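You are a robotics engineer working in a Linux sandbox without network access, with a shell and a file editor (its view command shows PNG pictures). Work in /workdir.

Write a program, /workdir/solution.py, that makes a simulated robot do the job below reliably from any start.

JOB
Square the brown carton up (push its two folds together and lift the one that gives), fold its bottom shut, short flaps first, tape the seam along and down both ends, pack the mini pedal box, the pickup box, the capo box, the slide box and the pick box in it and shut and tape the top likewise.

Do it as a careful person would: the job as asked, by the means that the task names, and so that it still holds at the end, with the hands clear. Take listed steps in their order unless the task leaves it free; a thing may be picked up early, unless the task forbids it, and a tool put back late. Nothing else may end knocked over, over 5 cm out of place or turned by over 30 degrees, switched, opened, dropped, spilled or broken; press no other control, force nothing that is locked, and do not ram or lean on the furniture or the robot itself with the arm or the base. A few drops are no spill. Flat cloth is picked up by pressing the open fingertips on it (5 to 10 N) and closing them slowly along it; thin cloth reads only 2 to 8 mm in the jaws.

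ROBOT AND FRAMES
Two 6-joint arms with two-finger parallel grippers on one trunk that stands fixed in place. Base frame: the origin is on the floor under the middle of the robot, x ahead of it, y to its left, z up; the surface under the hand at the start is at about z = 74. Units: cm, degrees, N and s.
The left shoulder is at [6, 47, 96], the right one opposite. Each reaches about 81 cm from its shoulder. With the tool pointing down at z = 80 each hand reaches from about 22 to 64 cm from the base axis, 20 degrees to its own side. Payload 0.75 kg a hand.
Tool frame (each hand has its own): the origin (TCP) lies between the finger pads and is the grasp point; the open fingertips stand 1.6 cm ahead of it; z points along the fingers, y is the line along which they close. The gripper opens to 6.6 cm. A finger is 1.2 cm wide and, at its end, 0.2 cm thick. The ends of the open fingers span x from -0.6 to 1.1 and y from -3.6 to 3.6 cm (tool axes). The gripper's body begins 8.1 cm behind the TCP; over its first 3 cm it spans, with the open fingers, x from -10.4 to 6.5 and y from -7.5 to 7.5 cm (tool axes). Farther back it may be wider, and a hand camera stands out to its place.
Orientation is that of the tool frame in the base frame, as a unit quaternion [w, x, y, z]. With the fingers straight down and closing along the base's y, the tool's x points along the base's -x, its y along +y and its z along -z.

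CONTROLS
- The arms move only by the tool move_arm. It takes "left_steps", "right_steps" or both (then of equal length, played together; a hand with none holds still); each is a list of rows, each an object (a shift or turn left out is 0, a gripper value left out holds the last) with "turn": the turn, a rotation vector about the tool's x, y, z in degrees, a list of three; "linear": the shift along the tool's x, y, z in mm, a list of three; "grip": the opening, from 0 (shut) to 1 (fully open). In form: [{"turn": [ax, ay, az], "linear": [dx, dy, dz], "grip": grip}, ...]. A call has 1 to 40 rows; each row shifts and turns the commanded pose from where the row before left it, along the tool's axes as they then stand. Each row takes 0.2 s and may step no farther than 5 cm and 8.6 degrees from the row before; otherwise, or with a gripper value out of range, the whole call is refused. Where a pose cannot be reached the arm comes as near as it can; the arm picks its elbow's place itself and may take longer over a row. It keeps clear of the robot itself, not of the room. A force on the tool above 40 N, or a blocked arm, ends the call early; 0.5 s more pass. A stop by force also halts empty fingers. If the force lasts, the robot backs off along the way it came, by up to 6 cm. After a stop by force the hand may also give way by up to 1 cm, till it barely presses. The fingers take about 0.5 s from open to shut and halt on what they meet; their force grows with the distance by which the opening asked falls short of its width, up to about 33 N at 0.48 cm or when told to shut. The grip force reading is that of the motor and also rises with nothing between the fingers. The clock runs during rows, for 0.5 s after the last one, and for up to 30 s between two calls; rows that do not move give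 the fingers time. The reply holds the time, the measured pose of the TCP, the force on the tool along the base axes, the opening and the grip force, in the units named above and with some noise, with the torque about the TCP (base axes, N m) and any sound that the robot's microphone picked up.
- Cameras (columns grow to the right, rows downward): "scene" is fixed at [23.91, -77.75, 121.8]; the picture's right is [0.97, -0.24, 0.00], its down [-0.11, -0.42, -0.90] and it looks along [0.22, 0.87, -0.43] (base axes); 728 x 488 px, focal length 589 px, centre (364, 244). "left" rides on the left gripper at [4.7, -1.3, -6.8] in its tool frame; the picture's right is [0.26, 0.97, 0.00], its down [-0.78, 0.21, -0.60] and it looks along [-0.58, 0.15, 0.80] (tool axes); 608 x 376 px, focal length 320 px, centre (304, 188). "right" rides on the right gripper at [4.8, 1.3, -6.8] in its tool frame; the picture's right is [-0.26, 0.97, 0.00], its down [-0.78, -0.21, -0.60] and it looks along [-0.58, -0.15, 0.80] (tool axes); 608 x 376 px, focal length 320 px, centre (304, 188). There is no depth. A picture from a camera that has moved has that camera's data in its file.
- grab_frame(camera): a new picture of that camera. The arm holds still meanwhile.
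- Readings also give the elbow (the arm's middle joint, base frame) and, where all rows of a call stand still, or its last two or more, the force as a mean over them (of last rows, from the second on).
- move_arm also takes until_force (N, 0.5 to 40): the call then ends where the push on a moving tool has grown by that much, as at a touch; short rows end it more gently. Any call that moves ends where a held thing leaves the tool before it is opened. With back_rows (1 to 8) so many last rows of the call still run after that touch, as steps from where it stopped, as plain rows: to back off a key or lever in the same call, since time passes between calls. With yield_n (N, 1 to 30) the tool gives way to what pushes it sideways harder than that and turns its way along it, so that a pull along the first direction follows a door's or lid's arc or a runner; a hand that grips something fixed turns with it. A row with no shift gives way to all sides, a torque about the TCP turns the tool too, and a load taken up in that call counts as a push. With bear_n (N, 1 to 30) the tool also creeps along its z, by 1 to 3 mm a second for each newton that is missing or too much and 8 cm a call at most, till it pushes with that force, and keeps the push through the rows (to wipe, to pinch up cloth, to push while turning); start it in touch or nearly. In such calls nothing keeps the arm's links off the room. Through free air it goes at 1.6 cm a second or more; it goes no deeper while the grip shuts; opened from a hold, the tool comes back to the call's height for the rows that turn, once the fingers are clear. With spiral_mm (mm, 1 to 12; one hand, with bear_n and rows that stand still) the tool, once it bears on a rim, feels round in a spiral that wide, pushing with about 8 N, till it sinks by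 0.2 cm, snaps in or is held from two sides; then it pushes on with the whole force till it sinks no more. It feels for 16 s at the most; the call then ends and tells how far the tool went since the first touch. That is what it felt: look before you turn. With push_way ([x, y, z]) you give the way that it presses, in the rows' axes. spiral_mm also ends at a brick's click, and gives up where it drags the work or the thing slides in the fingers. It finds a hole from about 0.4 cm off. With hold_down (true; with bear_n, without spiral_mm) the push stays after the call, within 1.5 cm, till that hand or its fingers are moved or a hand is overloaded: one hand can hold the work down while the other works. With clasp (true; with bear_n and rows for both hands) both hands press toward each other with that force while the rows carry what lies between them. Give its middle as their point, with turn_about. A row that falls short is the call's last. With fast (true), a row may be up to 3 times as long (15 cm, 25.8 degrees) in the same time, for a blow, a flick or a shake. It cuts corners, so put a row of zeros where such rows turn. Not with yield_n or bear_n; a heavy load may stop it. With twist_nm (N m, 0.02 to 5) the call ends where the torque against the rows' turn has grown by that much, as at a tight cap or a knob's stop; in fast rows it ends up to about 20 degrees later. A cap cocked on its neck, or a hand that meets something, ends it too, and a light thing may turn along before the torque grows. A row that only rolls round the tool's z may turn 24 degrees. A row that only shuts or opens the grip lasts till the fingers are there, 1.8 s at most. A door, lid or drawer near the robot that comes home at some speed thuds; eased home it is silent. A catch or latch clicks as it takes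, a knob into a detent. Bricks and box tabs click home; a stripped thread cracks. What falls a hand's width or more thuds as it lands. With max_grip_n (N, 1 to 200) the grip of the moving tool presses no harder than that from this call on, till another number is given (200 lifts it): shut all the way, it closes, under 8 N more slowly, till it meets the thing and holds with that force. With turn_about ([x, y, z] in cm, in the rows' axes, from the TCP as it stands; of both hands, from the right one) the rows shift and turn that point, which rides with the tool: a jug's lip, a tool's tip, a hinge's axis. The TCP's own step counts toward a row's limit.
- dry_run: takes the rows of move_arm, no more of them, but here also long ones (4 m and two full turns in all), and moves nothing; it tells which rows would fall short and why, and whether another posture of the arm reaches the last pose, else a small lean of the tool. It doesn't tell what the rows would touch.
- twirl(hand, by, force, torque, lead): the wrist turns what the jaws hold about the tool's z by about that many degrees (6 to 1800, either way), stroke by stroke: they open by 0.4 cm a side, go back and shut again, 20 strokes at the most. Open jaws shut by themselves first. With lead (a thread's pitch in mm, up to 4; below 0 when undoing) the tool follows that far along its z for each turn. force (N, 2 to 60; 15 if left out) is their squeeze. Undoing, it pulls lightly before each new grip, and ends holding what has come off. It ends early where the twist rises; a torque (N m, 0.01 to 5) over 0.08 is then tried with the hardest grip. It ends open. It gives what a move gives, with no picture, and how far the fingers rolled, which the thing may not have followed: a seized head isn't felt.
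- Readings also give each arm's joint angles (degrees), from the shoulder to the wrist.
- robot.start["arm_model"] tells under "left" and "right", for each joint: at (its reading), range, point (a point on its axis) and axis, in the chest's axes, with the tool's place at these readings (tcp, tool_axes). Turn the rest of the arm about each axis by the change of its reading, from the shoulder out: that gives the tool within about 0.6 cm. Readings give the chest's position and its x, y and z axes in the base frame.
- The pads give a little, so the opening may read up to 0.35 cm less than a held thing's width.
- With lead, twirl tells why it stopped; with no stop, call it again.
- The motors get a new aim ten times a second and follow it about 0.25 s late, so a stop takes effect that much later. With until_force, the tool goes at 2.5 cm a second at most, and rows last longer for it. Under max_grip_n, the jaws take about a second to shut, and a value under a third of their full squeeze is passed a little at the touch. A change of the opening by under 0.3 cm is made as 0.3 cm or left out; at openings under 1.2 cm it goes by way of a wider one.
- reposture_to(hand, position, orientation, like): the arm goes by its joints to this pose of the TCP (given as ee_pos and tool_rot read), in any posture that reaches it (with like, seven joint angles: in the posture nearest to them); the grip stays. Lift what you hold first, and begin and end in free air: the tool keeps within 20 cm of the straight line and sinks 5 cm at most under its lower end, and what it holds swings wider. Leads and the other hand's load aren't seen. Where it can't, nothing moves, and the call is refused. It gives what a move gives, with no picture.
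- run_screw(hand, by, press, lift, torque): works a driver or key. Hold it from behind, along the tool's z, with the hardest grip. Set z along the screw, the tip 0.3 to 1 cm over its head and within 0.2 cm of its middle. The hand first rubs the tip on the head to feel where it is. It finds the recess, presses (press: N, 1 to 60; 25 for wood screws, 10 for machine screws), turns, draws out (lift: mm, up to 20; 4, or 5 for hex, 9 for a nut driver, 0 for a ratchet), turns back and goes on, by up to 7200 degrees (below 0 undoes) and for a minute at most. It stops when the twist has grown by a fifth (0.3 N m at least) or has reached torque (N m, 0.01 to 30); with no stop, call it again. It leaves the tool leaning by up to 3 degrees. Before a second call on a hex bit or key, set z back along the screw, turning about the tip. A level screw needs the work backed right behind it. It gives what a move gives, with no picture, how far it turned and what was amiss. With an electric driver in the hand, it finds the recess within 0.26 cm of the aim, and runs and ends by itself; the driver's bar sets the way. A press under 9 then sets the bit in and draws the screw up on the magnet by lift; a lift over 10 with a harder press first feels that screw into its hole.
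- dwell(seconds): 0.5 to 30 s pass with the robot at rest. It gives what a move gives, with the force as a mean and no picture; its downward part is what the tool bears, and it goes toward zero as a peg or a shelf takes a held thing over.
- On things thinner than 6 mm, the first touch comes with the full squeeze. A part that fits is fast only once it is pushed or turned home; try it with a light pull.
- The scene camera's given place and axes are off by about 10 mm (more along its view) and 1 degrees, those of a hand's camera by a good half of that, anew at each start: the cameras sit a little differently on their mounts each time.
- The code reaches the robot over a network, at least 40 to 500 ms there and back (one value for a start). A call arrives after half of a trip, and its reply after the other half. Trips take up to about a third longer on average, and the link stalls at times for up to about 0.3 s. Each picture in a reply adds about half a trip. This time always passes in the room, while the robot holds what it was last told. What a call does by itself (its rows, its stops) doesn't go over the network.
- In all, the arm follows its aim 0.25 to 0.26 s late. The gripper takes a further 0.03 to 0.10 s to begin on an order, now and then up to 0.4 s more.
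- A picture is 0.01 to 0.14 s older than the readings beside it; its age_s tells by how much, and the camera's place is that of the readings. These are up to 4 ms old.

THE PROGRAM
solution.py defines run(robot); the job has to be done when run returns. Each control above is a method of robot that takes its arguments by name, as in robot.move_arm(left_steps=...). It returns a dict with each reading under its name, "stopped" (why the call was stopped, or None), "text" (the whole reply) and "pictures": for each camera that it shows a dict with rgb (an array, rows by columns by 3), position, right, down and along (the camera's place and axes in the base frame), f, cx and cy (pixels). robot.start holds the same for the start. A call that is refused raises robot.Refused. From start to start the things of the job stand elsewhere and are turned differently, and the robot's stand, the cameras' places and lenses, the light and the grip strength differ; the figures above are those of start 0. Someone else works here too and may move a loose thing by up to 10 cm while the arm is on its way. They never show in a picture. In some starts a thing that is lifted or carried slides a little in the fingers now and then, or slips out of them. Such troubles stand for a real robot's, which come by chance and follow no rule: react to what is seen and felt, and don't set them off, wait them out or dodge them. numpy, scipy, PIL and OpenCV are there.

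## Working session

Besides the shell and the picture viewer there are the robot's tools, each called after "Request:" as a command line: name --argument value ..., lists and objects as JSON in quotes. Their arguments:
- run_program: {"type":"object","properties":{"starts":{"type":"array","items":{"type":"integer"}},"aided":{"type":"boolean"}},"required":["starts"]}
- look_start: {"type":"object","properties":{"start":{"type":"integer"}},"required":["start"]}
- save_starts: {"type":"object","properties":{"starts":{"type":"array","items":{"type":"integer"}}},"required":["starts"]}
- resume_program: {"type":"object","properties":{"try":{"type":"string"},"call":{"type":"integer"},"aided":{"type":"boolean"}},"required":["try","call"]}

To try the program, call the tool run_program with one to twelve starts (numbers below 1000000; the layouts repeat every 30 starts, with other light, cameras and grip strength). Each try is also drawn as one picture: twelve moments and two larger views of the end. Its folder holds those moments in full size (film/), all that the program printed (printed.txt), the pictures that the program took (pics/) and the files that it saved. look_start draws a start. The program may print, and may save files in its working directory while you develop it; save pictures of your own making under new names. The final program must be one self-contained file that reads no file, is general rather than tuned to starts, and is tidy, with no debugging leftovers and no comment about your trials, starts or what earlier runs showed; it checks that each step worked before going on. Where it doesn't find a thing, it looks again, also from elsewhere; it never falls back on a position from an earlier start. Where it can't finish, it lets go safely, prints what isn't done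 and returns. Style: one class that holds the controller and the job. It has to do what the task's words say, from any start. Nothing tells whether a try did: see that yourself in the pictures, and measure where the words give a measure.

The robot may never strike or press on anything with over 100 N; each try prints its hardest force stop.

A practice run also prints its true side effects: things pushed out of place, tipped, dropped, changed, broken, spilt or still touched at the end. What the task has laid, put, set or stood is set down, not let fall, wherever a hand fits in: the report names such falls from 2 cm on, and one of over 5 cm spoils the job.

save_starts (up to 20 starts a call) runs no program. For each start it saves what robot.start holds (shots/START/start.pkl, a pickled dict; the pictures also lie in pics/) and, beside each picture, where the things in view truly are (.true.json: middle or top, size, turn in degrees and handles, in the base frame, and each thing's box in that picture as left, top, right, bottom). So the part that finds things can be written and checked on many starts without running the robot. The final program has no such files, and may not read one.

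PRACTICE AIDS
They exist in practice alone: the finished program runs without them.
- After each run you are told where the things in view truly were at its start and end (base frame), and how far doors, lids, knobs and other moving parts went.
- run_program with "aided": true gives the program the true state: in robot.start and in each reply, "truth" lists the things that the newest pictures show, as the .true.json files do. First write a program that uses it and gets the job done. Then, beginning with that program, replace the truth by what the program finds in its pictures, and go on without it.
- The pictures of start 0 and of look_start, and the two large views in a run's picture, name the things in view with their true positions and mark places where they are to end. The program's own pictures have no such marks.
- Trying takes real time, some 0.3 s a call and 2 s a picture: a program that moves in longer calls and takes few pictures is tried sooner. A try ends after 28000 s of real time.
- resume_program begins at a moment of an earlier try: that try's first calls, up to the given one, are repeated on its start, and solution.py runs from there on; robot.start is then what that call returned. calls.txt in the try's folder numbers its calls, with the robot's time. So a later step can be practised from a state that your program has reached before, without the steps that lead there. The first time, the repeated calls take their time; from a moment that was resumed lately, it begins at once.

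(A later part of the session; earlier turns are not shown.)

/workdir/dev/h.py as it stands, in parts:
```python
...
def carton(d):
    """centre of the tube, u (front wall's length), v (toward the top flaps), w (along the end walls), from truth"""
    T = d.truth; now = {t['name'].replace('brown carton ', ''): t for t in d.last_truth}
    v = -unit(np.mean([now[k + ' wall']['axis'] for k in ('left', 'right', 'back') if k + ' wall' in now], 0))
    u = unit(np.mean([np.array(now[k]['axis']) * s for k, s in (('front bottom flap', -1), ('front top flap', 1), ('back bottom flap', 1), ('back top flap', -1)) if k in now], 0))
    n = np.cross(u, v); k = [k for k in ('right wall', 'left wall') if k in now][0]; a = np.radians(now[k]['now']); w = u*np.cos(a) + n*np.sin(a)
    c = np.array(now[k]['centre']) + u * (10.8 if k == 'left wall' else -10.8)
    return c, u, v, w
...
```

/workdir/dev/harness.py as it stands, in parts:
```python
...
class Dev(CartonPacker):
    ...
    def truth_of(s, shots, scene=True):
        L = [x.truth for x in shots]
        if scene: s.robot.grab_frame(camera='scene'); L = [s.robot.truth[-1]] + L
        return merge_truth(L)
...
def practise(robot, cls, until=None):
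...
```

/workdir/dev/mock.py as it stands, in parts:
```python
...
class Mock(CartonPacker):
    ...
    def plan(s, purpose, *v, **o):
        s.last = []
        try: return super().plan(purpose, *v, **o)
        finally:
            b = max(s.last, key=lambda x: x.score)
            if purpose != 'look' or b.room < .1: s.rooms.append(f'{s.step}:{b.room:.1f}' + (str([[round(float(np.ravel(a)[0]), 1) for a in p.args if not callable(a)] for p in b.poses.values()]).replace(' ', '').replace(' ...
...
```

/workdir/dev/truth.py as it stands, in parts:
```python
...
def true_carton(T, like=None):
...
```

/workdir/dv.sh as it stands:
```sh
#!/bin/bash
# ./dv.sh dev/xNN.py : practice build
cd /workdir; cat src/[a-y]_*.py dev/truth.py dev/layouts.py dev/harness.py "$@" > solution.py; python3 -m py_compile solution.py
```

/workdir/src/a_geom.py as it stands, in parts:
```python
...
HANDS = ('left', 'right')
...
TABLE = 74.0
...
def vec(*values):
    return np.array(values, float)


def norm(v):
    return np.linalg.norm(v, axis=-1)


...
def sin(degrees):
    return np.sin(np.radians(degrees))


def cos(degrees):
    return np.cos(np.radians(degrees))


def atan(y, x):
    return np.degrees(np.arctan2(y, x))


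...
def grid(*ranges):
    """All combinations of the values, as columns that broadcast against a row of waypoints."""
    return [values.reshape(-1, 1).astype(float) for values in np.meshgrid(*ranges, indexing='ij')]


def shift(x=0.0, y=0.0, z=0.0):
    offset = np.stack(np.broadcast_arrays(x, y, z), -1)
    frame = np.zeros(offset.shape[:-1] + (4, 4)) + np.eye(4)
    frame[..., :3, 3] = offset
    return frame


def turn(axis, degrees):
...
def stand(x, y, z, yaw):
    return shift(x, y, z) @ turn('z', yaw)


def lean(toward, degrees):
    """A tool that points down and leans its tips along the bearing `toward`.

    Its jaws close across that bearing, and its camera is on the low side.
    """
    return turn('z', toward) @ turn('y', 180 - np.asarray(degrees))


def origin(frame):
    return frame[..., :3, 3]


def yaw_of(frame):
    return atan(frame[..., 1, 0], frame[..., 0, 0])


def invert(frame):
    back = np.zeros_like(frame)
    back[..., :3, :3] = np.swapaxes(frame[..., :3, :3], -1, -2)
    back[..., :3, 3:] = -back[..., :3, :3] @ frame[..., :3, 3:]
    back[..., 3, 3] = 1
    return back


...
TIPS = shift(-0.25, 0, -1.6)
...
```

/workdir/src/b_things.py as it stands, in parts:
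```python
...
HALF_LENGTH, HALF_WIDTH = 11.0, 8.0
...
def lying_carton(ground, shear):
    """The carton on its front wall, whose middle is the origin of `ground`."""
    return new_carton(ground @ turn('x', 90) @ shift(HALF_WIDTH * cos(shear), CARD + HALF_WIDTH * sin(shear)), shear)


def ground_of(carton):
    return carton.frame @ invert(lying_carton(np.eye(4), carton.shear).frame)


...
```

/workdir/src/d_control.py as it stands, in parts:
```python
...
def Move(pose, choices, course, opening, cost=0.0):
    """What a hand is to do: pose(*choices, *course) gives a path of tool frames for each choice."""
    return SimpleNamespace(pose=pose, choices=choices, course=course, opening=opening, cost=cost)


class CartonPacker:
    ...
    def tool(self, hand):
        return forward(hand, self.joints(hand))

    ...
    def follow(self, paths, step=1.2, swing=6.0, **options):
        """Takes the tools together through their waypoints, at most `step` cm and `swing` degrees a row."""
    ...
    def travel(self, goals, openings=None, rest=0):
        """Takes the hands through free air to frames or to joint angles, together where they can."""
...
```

```bash
cd /workdir; cat > dev/x2.py <<'EOF'
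class X(Dev):
    def state(s):
        c = true_carton(s.truth_of([]), s.carton); return c
    def trial(s, L, R):
        c = s.state(); g = ground_of(c); ground = stand(g[0, 3], g[1, 3], TABLE, yaw_of(g)); s.carton = lying_carton(ground, 2)
        (lroll, lslant, lup), (rroll, rslant, rh) = L, R
        def stop(aside, roll, gap, up):
            half = np.where(roll % 180, 0.2, 0.6)
            return ground @ shift(-HALF_LENGTH - gap, aside, up + 2 * half * sin(lslant)) @ lean(0, lslant) @ shift(half) @ turn('z', roll) @ TIPS
        op = 5.5 if rroll % 180 else 4.5
        def lifter(aside, roll, span, rise, up=0):
            edge = shift(span * cos(rise) - HALF_LENGTH, aside, rh + up + span * sin(rise))
            return ground @ edge @ lean(180, rslant) @ shift(-op / 2 if rroll % 180 else .6) @ turn('z', roll) @ TIPS
        moves = {'left': Move(stop, grid((0,), (90, -90) if lroll % 180 else (lroll,)), (vec(.8, .8, 0), vec(7, 0, 0)), 0),
                 'right': Move(lifter, grid((0,), (90, -90) if rroll % 180 else (rroll,)), (vec(38.8, 38.8, 37), vec(0, 0, 8), vec(7, 0, 0)), op)}
        try: P = s.plan('pop', moves, touch=('table', 'carton', 'tray'))
        except Trouble: return 'noroom'
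        st, li = P['left'], P['right']
        def where():
            l = origin(invert(ground) @ s.tool('left') @ invert(st(0, 0)[0]) @ ground @ shift(-HALF_LENGTH, 0, 2 * (.2 if lroll % 180 else .6) * sin(lslant)))
            r = origin(invert(ground) @ s.tool('right') @ invert(li(38, 0)[0]) @ ground @ shift(27, 0, rh))
            return l, r
        s.travel({'left': st(.8, 5)[0], 'right': li(38.8, 0, 5)[0]}, {'left': 0, 'right': op})
        s.follow({'left': st(.8, lup), 'right': li(38.8, 0)}, rest=1)
        s.follow({'left': st(-.5, lup), 'right': li(37.5, 0)}, step=.4, rest=1)
        l, r = where(); out = f'h {l[2]:.2f} {r[2]:.2f} sp{norm(l - r):.2f}'
        res = '--'
        for k in (1, 1.5, 2, 2.5, 3, 3.5):
            try: s.follow({'left': st(-k / 2, lup), 'right': li(38 - k / 2, 5)}, step=.5, rest=1)
            except Trouble: res = 'stop'; break
            c = s.state(); l, r = where()
            if k == 1: out += f' tilt{atan(ground_of(c)[2, 0], 1):.1f} rz{r[2]:.1f}'
            if c.shear > 6: res = f'POP{k} sh{c.shear:.0f} sp{norm(l - r):.1f}'; break
        f = [vec(*s.reading[h + '_wrist_force']) @ ground[:3, 0] for h in HANDS]
        s.follow({'left': st(vec(0, 0, .8), 0.1), 'right': li(vec(37.8, 38.2, 39), vec(3, .5, .5))})
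        s.follow({'left': st(.8, 5), 'right': li(39, .5, 5)}, step=2.5, free=True)
        return f'{res} {out} F{f[0]:.0f},{f[1]:.0f} sh0 {s.carton.shear:.0f}>{s.state().shear:.1f}'
    def trials(s):
        L1, L2, L4, L5, L6 = (180, 24, -.1), (180, 31, -.1), (90, 39, -.1), (90, 39, .15), (90, 47, -.1)
        R1, R2, R3, R4, R6 = (180, 24, .9), (90, 15, .9), (90, 15, .7), (90, 15, 1.1), (90, 14, .1)
        log = open('trials.txt', 'w')
        for L, R in [(L1, R2), (L2, R2), (L1, R1), (L1, R3), (L1, R4), (L1, R6), (L4, R2), (L5, R2), (L6, R2), (L4, R1), (L4, R4), (L4, R6)]:
            try: t = s.trial(L, R)
            except Trouble as e: t = str(e)
            print(L, R, t, file=log, flush=True)
    def steps(s): return [('calibrate', s.calibrate), ('room', s.make_room), ('trials', s.trials)]
def run(robot): practise(robot, X)
EOF
./dv.sh dev/x2.py
```

```text
(no output)
```

Request:
run_program --starts '[0,5,26,3]' --aided true

```text
start 0: the program ran to its end; ended at 173 s after 149 calls; force stops 0; side effects: none; picture: runs/047_start0/film.png
truly, at the start (base frame, cm): brown carton middle [43.8, -6.6, 74.2], turned -98.0 degrees; mini pedal box middle [48.1, 26.8, 76.6], turned -7.0 degrees; brown carton inside top [39.4, -6.0, 82.3], turned -98.0 degrees; pickup box middle [62.0, 25.0, 76.0], turned -7.0 degrees; capo box middle [44.0, 18.0, 75.6], turned -9.0 degrees; slide box middle [54.7, 16.7, 76.0], turned -9.0 degrees; pick box middle [64.4, 15.5, 75.4], turned -6.0 degrees; brown carton front bottom flap middle [34.8, -5.3, 74.2], turned to 0.0 degrees (shut 90.0, open 0.0); brown carton left bottom flap middle [35.6, -2.4, 74.8], turned to 0.0 degrees (shut 90.0, open 0.0); brown carton back bottom flap middle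 [32.5, -21.2, 75.1], turned to 0.0 degrees (shut 90.0, open 0.0); brown carton left wall middle [44.2, -3.7, 74.8], turned to 2.0 degrees (shut 90.0, open 0.0); brown carton back wall middle [41.5, -22.5, 75.1], turned to 178.0 degrees (shut 90.0, open 0.0); brown carton right bottom flap middle [32.4, -24.2, 74.5], turned to -0.0 degrees (shut 90.0, open 0.0); brown carton right wall middle [41.1, -25.5, 74.5], turned to 2.0 degrees (shut 90.0, open 0.0); brown carton left top flap middle [52.9, -4.9, 74.8], turned to 0.0 degrees (shut 90.0, open 0.0); brown carton front top flap middle [52.9, -8.0, 74.2], turned to 0.0 degrees (shut 90.0, open 0.0)
truly, at the end (base frame, cm): mini pedal box middle [48.1, 26.8, 76.6], turned -7.0 degrees; brown carton inside top [41.0, -5.6, 82.3], turned -103.0 degrees; pickup box middle [62.0, 25.0, 76.0], turned -7.0 degrees; capo box middle [44.0, 18.0, 75.6], turned -9.0 degrees; slide box middle [54.7, 16.7, 76.0], turned -9.0 degrees; pick box middle [64.4, 15.5, 75.4], turned -6.0 degrees; brown carton left wall middle [46.0, -3.6, 74.8], turned to 2.0 degrees (shut 90.0, open 0.0); brown carton right wall middle [41.2, -25.1, 74.5], turned to 2.0 degrees (shut 90.0, open 0.0); brown carton left top flap middle [54.5, -5.5, 74.8], turned to 0.0 degrees (shut 90.0, open 0.0); brown carton back wall middle [41.8, -22.1, 75.1], turned to 178.0 degrees (shut 90.0, open 0.0); brown carton right top flap middle [49.7, -27.0, 74.5], turned to -0.0 degrees (shut 90.0, open 0.0); brown carton left bottom flap middle [37.5, -1.7, 74.8], turned to 0.0 degrees (shut 90.0, open 0.0); red tape gun middle [42.7, -46.0, 76.9], turned -13.0 degrees; brown carton right bottom flap middle [32.6, -23.2, 74.5], turned to -0.0 degrees (shut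 90.0, open 0.0); brown carton front top flap middle [54.2, -8.5, 74.2], turned to 0.1 degrees (shut 90.0, open 0.0); brown carton back top flap middle [50.7, -24.1, 75.1], turned to 0.1 degrees (shut 90.0, open 0.0)
truly, parts that move: brown carton front bottom flap turns from 90 (shut) to 0 (open) degrees: 0 at the start, 0 to 0 on the way, 0 at the end; brown carton left bottom flap turns from 90 (shut) to 0 (open) degrees: 0 at the start, 0 to 0 on the way, 0 at the end; brown carton back bottom flap turns from 90 (shut) to 0 (open) degrees: 0 at the start, 0 to 0.1 on the way, 0.1 at the end; brown carton left wall turns from 90 (shut) to 0 (open) degrees: 2 at the start, 2 to 9.3 on the way, 2 at the end; brown carton back wall turns from 90 (shut) to 0 (open) degrees: 178 at the start, 170.7 to 178 on the way, 178 at the end; brown carton right bottom flap turns from 90 (shut) to 0 (open) degrees: -0 at the start, -0.1 to -0 on the way, -0 at the end; brown carton right wall turns from 90 (shut) to 0 (open) degrees: 2 at the start, 2 to 9.3 on the way, 2 at the end; brown carton left top flap turns from 90 (shut) to 0 (open) degrees: 0 at the start, 0 to 0 on the way, 0 at the end
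   pts 578 top err -0.01 ground (43.8,-6.7,74.0,-98) gun (43.3,-41.7,76.9,-13) rel (34.8,4.5,2.9,85)
room:26@54 trials:33@65 end 171

start 5: the program ran to its end; ended at 147 s after 109 calls; force stops 0; side effects: none; picture: runs/047_start5/film.png
truly, at the start (base frame, cm): mini pedal box middle [35.1, 27.7, 76.6], turned 12.0 degrees; brown carton inside top [37.3, -1.4, 82.3], turned -94.0 degrees; pickup box middle [48.8, 30.5, 76.0], turned 12.0 degrees; capo box middle [34.0, 18.0, 75.6], turned 10.0 degrees; slide box middle [44.6, 20.3, 76.0], turned 10.0 degrees; pick box middle [54.2, 22.3, 75.4], turned 13.0 degrees; brown carton front bottom flap middle [32.7, -1.1, 74.2], turned to 0.0 degrees (shut 90.0, open 0.0); brown carton left bottom flap middle [33.2, 1.9, 74.8], turned to 0.0 degrees (shut 90.0, open 0.0); brown carton left wall middle [42.0, 1.3, 74.8], turned to 2.0 degrees (shut 90.0, open 0.0); brown carton back bottom flap middle [31.6, -17.0, 75.1], turned to 0.0 degrees (shut 90.0, open 0.0); brown carton back wall middle [40.7, -17.6, 75.1], turned to 178.0 degrees (shut 90.0, open 0.0); brown carton right bottom flap middle [31.8, -20.0, 74.5], turned to -0.0 degrees (shut 90.0, open 0.0); brown carton right wall middle [40.5, -20.7, 74.5], turned to 2.0 degrees (shut 90.0, open 0.0); brown carton left top flap middle [50.7, 0.7, 74.8], turned to 0.0 degrees (shut 90.0, open 0.0); brown carton front top flap middle [50.9, -2.3, 74.2], turned to 0.0 degrees (shut 90.0, open 0.0); brown carton back top flap middle [49.8, -18.2, 75.1], turned to 0.0 degrees (shut 90.0, open 0.0)
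truly, at the end (base frame, cm): mini pedal box middle [35.1, 27.7, 76.6], turned 12.0 degrees; brown carton inside top [37.3, 1.3, 82.3], turned -90.0 degrees; pickup box middle [48.8, 30.6, 76.0], turned 12.0 degrees; capo box middle [34.0, 18.1, 75.6], turned 10.0 degrees; slide box middle [44.6, 20.3, 76.0], turned 10.0 degrees; pick box middle [54.2, 22.3, 75.4], turned 13.0 degrees; brown carton right wall middle [41.7, -17.7, 74.5], turned to 2.0 degrees (shut 90.0, open 0.0); brown carton left wall middle [41.8, 4.3, 74.8], turned to 2.0 degrees (shut 90.0, open 0.0); blue order tray middle [43.0, 24.7, 74.6], turned -78.0 degrees; brown carton back wall middle [41.7, -14.7, 75.1], turned to 178.0 degrees (shut 90.0, open 0.0); brown carton right bottom flap middle [32.9, -17.7, 74.5], turned to -0.1 degrees (shut 90.0, open 0.0); brown carton right top flap middle [50.4, -17.8, 74.4], turned to -0.1 degrees (shut 90.0, open 0.0); brown carton left bottom flap middle [33.1, 4.4, 74.8], turned to 0.0 degrees (shut 90.0, open 0.0); brown carton left top flap middle [50.6, 4.3, 74.8], turned to 0.0 degrees (shut 90.0, open 0.0); brown carton back bottom flap middle [32.6, -14.6, 75.1], turned to 0.3 degrees (shut 90.0, open 0.0); brown carton back top flap middle [50.8, -14.8, 75.1], turned to 0.3 degrees (shut 90.0, open 0.0)
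truly, parts that move: brown carton front bottom flap turns from 90 (shut) to 0 (open) degrees: 0 at the start, 0 to 0 on the way, 0 at the end; brown carton left bottom flap turns from 90 (shut) to 0 (open) degrees: 0 at the start, 0 to 0.1 on the way, 0 at the end; brown carton left wall turns from 90 (shut) to 0 (open) degrees: 2 at the start, 2 to 12.1 on the way, 2 at the end; brown carton back bottom flap turns from 90 (shut) to 0 (open) degrees: 0 at the start, 0 to 0.3 on the way, 0.3 at the end; brown carton back wall turns from 90 (shut) to 0 (open) degrees: 178 at the start, 167.9 to 178 on the way, 178 at the end; brown carton right bottom flap turns from 90 (shut) to 0 (open) degrees: -0 at the start, -0.1 to -0 on the way, -0.1 at the end; brown carton right wall turns from 90 (shut) to 0 (open) degrees: 2 at the start, 2 to 12.1 on the way, 2 at the end; brown carton left top flap turns from 90 (shut) to 0 (open) degrees: 0 at the start, 0 to 0 on the way, 0 at the end
   pts 500 top err 0.00 ground (41.8,-1.7,74.0,-94) gun (39.7,-47.3,76.9,-2) rel (45.7,1.0,2.8,92)
room:26@58 trials:27@59 end 143

start 26: the program ran to its end; ended at 199 s after 154 calls; force stops 5, the hardest at 40 N; side effects: order carton is still touched; order carton back is still touched; picture: runs/047_start26/film.png
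truly, at the start (base frame, cm): mini pedal box middle [48.7, 33.0, 76.6], turned -19.0 degrees; brown carton inside top [31.8, -11.7, 82.3], turned -71.0 degrees; pickup box middle [62.0, 28.4, 76.0], turned -19.0 degrees; capo box middle [42.9, 25.2, 75.6], turned -21.0 degrees; slide box middle [53.1, 21.7, 76.0], turned -21.0 degrees; pick box middle [62.3, 18.5, 75.4], turned -18.0 degrees; brown carton left wall middle [35.0, -7.4, 74.8], turned to 2.0 degrees (shut 90.0, open 0.0); brown carton back wall middle [41.1, -25.4, 75.1], turned to 178.0 degrees (shut 90.0, open 0.0); brown carton front top flap middle [44.7, -7.4, 74.2], turned to 0.0 degrees (shut 90.0, open 0.0); brown carton left top flap middle [43.3, -4.6, 74.8], turned to 0.0 degrees (shut 90.0, open 0.0); brown carton back top flap middle [49.7, -22.5, 75.1], turned to 0.0 degrees (shut 90.0, open 0.0); brown carton front bottom flap middle [27.3, -13.2, 74.2], turned to 0.0 degrees (shut 90.0, open 0.0); brown carton left bottom flap middle [26.7, -10.2, 74.8], turned to 0.0 degrees (shut 90.0, open 0.0); brown carton right wall middle [42.1, -28.3, 74.5], turned to 2.0 degrees (shut 90.0, open 0.0); brown carton back bottom flap middle [32.4, -28.3, 75.1], turned to 0.0 degrees (shut 90.0, open 0.0); brown carton right top flap middle [50.3, -25.5, 74.5], turned to -0.0 degrees (shut 90.0, open 0.0)
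truly, at the end (base frame, cm): brown carton middle [37.1, -13.1, 74.2], turned -72.0 degrees; mini pedal box middle [48.7, 33.0, 76.6], turned -19.0 degrees; brown carton inside top [32.9, -14.5, 82.4], turned -72.0 degrees; pickup box middle [62.0, 28.4, 76.0], turned -19.0 degrees; capo box middle [42.9, 25.2, 75.6], turned -21.0 degrees; slide box middle [53.1, 21.7, 76.0], turned -21.0 degrees; pick box middle [62.3, 18.5, 75.4], turned -18.0 degrees; brown carton right wall middle [42.9, -31.2, 74.4], turned to 2.0 degrees (shut 90.0, open 0.0); brown carton back wall middle [42.0, -28.3, 75.1], turned to 178.0 degrees (shut 90.0, open 0.0); brown carton left wall middle [36.2, -10.2, 74.9], turned to 2.0 degrees (shut 90.0, open 0.0); brown carton right bottom flap middle [34.6, -33.9, 74.4], turned to 0.1 degrees (shut 90.0, open 0.0); brown carton left top flap middle [44.6, -7.6, 74.9], turned to 0.0 degrees (shut 90.0, open 0.0); brown carton back bottom flap middle [33.3, -31.1, 75.1], turned to 0.0 degrees (shut 90.0, open 0.0); red tape gun middle [44.7, -49.6, 76.9], turned 4.0 degrees; brown carton left bottom flap middle [27.9, -12.9, 74.9], turned to -0.0 degrees (shut 90.0, open 0.0); brown carton back top flap middle [50.7, -25.6, 75.2], turned to -1.0 degrees (shut 90.0, open 0.0)
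truly, parts that move: brown carton left wall turns from 90 (shut) to 0 (open) degrees: 2 at the start, 2 to 13.6 on the way, 2 at the end; brown carton back wall turns from 90 (shut) to 0 (open) degrees: 178 at the start, 166.4 to 178 on the way, 178 at the end; brown carton front top flap turns from 90 (shut) to 0 (open) degrees: 0 at the start, 0 to 0 on the way, 0 at the end; brown carton left top flap turns from 90 (shut) to 0 (open) degrees: 0 at the start, 0 to 0 on the way, 0 at the end; brown carton back top flap turns from 90 (shut) to 0 (open) degrees: 0 at the start, -1 to 0 on the way, -1 at the end; brown carton front bottom flap turns from 90 (shut) to 0 (open) degrees: 0 at the start, 0 to 0 on the way, 0 at the end; brown carton left bottom flap turns from 90 (shut) to 0 (open) degrees: 0 at the start, 0 to 0 on the way, -0 at the end; brown carton right wall turns from 90 (shut) to 0 (open) degrees: 2 at the start, 2 to 13.6 on the way, 2 at the end
   pts 413 top err -0.00 ground (36.0,-10.3,74.0,-71) gun (42.3,-42.8,76.9,3) rel (32.8,-4.4,2.9,74)
  STOP 63 stopped in row 2 (left hand): the force on the tool passed its limit at 40 N (the readings are from after the stop); the commanded pose is now the mea
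  STOP 75 stopped in row 2 (left hand): the force on the tool passed its limit at 40 N (the readings are from after the stop); the commanded pose is now the mea
  STOP 91 stopped in row 2 (left hand): the force on the tool passed its limit at 40 N (the readings are from after the stop); the commanded pose is now the mea
  STOP 122 stopped in row 2 (left hand): the force on the tool passed its limit at 40 N (the readings are from after the stop); the commanded pose is now the mea
  STOP 151 stopped in row 5 (left hand): the force on the tool passed its limit at 40 N (the readings are from after the stop); the commanded pose is now the mea
room:26@52 trials:33@65 end 198

start 3: the program ran to its end; ended at 334 s after 243 calls; force stops 0; side effects: none; picture: runs/047_start3/film.png
truly, at the start (base frame, cm): brown carton middle [46.4, -13.6, 74.2], turned -95.0 degrees; mini pedal box middle [57.1, 21.0, 76.6], turned -179.0 degrees; brown carton inside top [42.0, -13.2, 82.3], turned -95.0 degrees; pickup box middle [43.1, 20.8, 76.0], turned -179.0 degrees; capo box middle [59.9, 30.2, 75.6], turned 179.0 degrees; slide box middle [49.1, 30.1, 76.0], turned 179.0 degrees; pick box middle [39.3, 29.9, 75.4], turned -178.0 degrees; brown carton left bottom flap middle [38.0, -9.8, 74.8], turned to 0.0 degrees (shut 90.0, open 0.0); brown carton front bottom flap middle [37.3, -12.7, 74.2], turned to 0.0 degrees (shut 90.0, open 0.0); brown carton left wall middle [46.7, -10.6, 74.8], turned to 2.0 degrees (shut 90.0, open 0.0); blue order tray middle [49.8, 25.5, 74.6], turned 91.0 degrees; brown carton back bottom flap middle [35.9, -28.7, 75.1], turned to 0.0 degrees (shut 90.0, open 0.0); brown carton right bottom flap middle [36.0,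 -31.7, 74.5], turned to -0.0 degrees (shut 90.0, open 0.0); brown carton back wall middle [45.0, -29.5, 75.1], turned to 178.0 degrees (shut 90.0, open 0.0); brown carton left top flap middle [55.4, -11.3, 74.8], turned to 0.0 degrees (shut 90.0, open 0.0); brown carton front top flap middle [55.5, -14.4, 74.2], turned to 0.0 degrees (shut 90.0, open 0.0)
truly, at the end (base frame, cm): brown carton middle [45.4, -5.7, 74.2], turned -90.0 degrees; mini pedal box middle [57.1, 21.0, 76.6], turned -179.0 degrees; brown carton inside top [41.0, -5.7, 82.3], turned -90.0 degrees; pickup box middle [43.0, 21.2, 76.0], turned -176.0 degrees; capo box middle [59.9, 30.2, 75.6], turned 179.0 degrees; slide box middle [49.1, 30.1, 76.0], turned 179.0 degrees; pick box middle [39.3, 29.9, 75.4], turned -178.0 degrees; brown carton left wall middle [45.4, -2.7, 74.8], turned to 2.0 degrees (shut 90.0, open 0.0); brown carton back wall middle [45.5, -21.7, 75.1], turned to 178.0 degrees (shut 90.0, open 0.0); brown carton left top flap middle [54.1, -2.6, 74.8], turned to 0.1 degrees (shut 90.0, open 0.0); brown carton left bottom flap middle [36.7, -2.7, 74.8], turned to 0.0 degrees (shut 90.0, open 0.0); brown carton right bottom flap middle [36.7, -24.7, 74.5], turned to 0.0 degrees (shut 90.0, open 0.0); brown carton back top flap middle [54.6, -21.6, 75.1], turned to 0.1 degrees (shut 90.0, open 0.0); brown carton front top flap middle [54.5, -5.6, 74.2], turned to 0.0 degrees (shut 90.0, open 0.0); brown carton front bottom flap middle [36.3, -5.7, 74.2], turned to 0.1 degrees (shut 90.0, open 0.0); brown carton back bottom flap middle [36.3, -21.7, 75.1], turned to 0.1 degrees (shut 90.0, open 0.0)
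truly, parts that move: brown carton left bottom flap turns from 90 (shut) to 0 (open) degrees: 0 at the start, 0 to 0 on the way, 0 at the end; brown carton front bottom flap turns from 90 (shut) to 0 (open) degrees: 0 at the start, 0 to 0.1 on the way, 0.1 at the end; brown carton left wall turns from 90 (shut) to 0 (open) degrees: 2 at the start, 2 to 2 on the way, 2 at the end; brown carton back bottom flap turns from 90 (shut) to 0 (open) degrees: 0 at the start, 0 to 0.1 on the way, 0.1 at the end; brown carton right bottom flap turns from 90 (shut) to 0 (open) degrees: -0 at the start, -0 to -0 on the way, 0 at the end; brown carton back wall turns from 90 (shut) to 0 (open) degrees: 178 at the start, 178 to 178 on the way, 178 at the end; brown carton left top flap turns from 90 (shut) to 0 (open) degrees: 0 at the start, 0 to 0.1 on the way, 0.1 at the end; brown carton front top flap turns from 90 (shut) to 0 (open) degrees: 0 at the start, -0.1 to 0 on the way, 0 at the end
   pts 444 top err -0.00 ground (46.4,-13.6,74.0,-95) gun (45.7,-46.8,76.9,-8) rel (33.2,2.2,2.9,87)
room:26@60 trials:33@74 end 333
```

```bash
cd /workdir; for f in runs/047*/trials.txt; do echo $f; cat $f; done
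```

```text
runs/047_start0/trials.txt
(180, 24, -0.1) (90, 15, 0.9) POP3 sh9 sp37.6 h 0.39 0.78 sp37.76 tilt4.2 rz3.8 F-18,16 sh0 2>2.0
(180, 31, -0.1) (90, 15, 0.9) -- h 0.64 0.97 sp37.63 tilt0.1 rz4.1 F-9,7 sh0 2>2.0
(180, 24, -0.1) (180, 24, 0.9) -- h 0.37 0.86 sp37.80 tilt-0.2 rz4.1 F-10,4 sh0 2>2.0
(180, 24, -0.1) (90, 15, 0.7) POP3 sh8 sp37.6 h 0.35 0.77 sp37.68 tilt4.1 rz3.8 F-20,12 sh0 2>2.0
(180, 24, -0.1) (90, 15, 1.1) -- h 1.01 1.20 sp36.82 tilt0.1 rz4.3 F-11,6 sh0 2>2.0
(180, 24, -0.1) (90, 14, 0.1) -- h 1.36 -0.02 sp37.00 tilt0.1 rz3.1 F-10,6 sh0 2>2.0
(90, 39, -0.1) (90, 15, 0.9) noroom
(90, 39, 0.15) (90, 15, 0.9) noroom
(90, 47, -0.1) (90, 15, 0.9) noroom
(90, 39, -0.1) (180, 24, 0.9) noroom
(90, 39, -0.1) (90, 15, 1.1) noroom
(90, 39, -0.1) (90, 14, 0.1) noroom
runs/047_start26/trials.txt
(180, 24, -0.1) (90, 15, 0.9) POP2.5 sh14 sp37.9 h 0.52 0.87 sp38.16 tilt4.6 rz4.2 F-28,13 sh0 2>2.0
(180, 31, -0.1) (90, 15, 0.9) stop h 0.97 0.87 sp37.75 tilt4.7 rz4.1 F0,1 sh0 2>2.0
(180, 24, -0.1) (180, 24, 0.9) stop h 0.52 0.64 sp38.25 tilt4.4 rz4.0 F-1,1 sh0 2>2.0
(180, 24, -0.1) (90, 15, 0.7) stop h 0.80 0.97 sp37.92 tilt4.6 rz4.1 F-1,0 sh0 2>2.0
(180, 24, -0.1) (90, 15, 1.1) -- h 1.10 1.24 sp37.35 tilt0.1 rz4.3 F-14,2 sh0 2>2.0
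(180, 24, -0.1) (90, 14, 0.1) stop h 0.51 0.15 sp38.05 tilt4.4 rz3.3 F-3,2 sh0 2>2.0
(90, 39, -0.1) (90, 15, 0.9) POP1.5 sh6 sp37.9 h 0.47 0.67 sp38.05 tilt5.1 rz4.0 F-20,12 sh0 2>2.0
(90, 39, 0.15) (90, 15, 0.9) POP1.5 sh6 sp37.9 h 0.49 0.79 sp38.00 tilt4.3 rz4.0 F-19,11 sh0 2>2.0
(90, 47, -0.1) (90, 15, 0.9) stopped in row 5 (left hand): the force on the tool passed its limit at 40 N (the readings are from after the stop); the commanded pose is now the measured one
(90, 39, -0.1) (180, 24, 0.9) noroom
(90, 39, -0.1) (90, 15, 1.1) noroom
(90, 39, -0.1) (90, 14, 0.1) noroom
runs/047_start3/trials.txt
(180, 24, -0.1) (90, 15, 0.9) -- h 0.37 0.94 sp37.31 tilt0.1 rz4.0 F-16,4 sh0 2>2.0
(180, 31, -0.1) (90, 15, 0.9) -- h 1.46 0.88 sp37.06 tilt0.1 rz4.0 F-14,1 sh0 2>2.0
(180, 24, -0.1) (180, 24, 0.9) -- h 1.29 0.90 sp37.08 tilt0.1 rz4.2 F-15,1 sh0 2>2.0
(180, 24, -0.1) (90, 15, 0.7) -- h 1.16 0.87 sp36.82 tilt0.1 rz3.9 F-13,3 sh0 2>2.0
(180, 24, -0.1) (90, 15, 1.1) -- h 1.17 1.10 sp36.86 tilt0.1 rz4.2 F-13,5 sh0 2>2.0
(180, 24, -0.1) (90, 14, 0.1) -- h 1.01 0.53 sp37.80 tilt1.8 rz2.9 F-12,4 sh0 2>2.0
(90, 39, -0.1) (90, 15, 0.9) -- h 0.53 1.20 sp37.19 tilt-0.2 rz4.3 F-10,4 sh0 2>2.0
(90, 39, 0.15) (90, 15, 0.9) -- h 1.12 0.81 sp36.91 tilt0.1 rz3.9 F-10,3 sh0 2>2.0
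(90, 47, -0.1) (90, 15, 0.9) -- h 0.97 0.88 sp36.91 tilt0.1 rz3.9 F-7,4 sh0 2>2.0
(90, 39, -0.1) (180, 24, 0.9) -- h 0.43 1.05 sp37.43 tilt-1.5 rz4.1 F-8,2 sh0 2>2.0
(90, 39, -0.1) (90, 15, 1.1) -- h 0.95 1.27 sp36.69 tilt0.1 rz4.3 F-10,4 sh0 2>2.0
(90, 39, -0.1) (90, 14, 0.1) noroom
runs/047_start5/trials.txt
(180, 24, -0.1) (90, 15, 0.9) POP3 sh12 sp37.6 h 0.40 0.95 sp37.90 tilt4.1 rz3.8 F-22,16 sh0 2>2.0
(180, 31, -0.1) (90, 15, 0.9) -- h 0.94 0.87 sp37.35 tilt4.3 rz3.8 F-22,20 sh0 2>2.0
(180, 24, -0.1) (180, 24, 0.9) -- h 0.91 0.89 sp37.28 tilt4.3 rz3.8 F-25,18 sh0 2>2.0
(180, 24, -0.1) (90, 15, 0.7) -- h 0.98 0.77 sp37.21 tilt0.1 rz3.8 F-9,6 sh0 2>2.0
(180, 24, -0.1) (90, 15, 1.1) noroom
(180, 24, -0.1) (90, 14, 0.1) noroom
(90, 39, -0.1) (90, 15, 0.9) noroom
(90, 39, 0.15) (90, 15, 0.9) noroom
(90, 47, -0.1) (90, 15, 0.9) noroom
(90, 39, -0.1) (180, 24, 0.9) noroom
(90, 39, -0.1) (90, 15, 1.1) noroom
(90, 39, -0.1) (90, 14, 0.1) noroom
```

```bash
cd /workdir; ls runs/047_start3 | head; sed -n 30,40p runs/047_start3/calls.txt | cut -c1-250
```

```text
calls.txt
ck_room.pkl
ck_trials.pkl
film
film.png
pics
printed.txt
shots.pkl
solution.py
survey_truth.json
30 68.9 s move_arm
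31 70.6 s move_arm
32 72.4 s move_arm
33 73.8 s dwell
34 74.2 s grab_frame
35 78.7 s move_arm
36 80.8 s move_arm
37 82.7 s move_arm
38 85.3 s move_arm
39 85.7 s grab_frame
40 87.2 s move_arm
```

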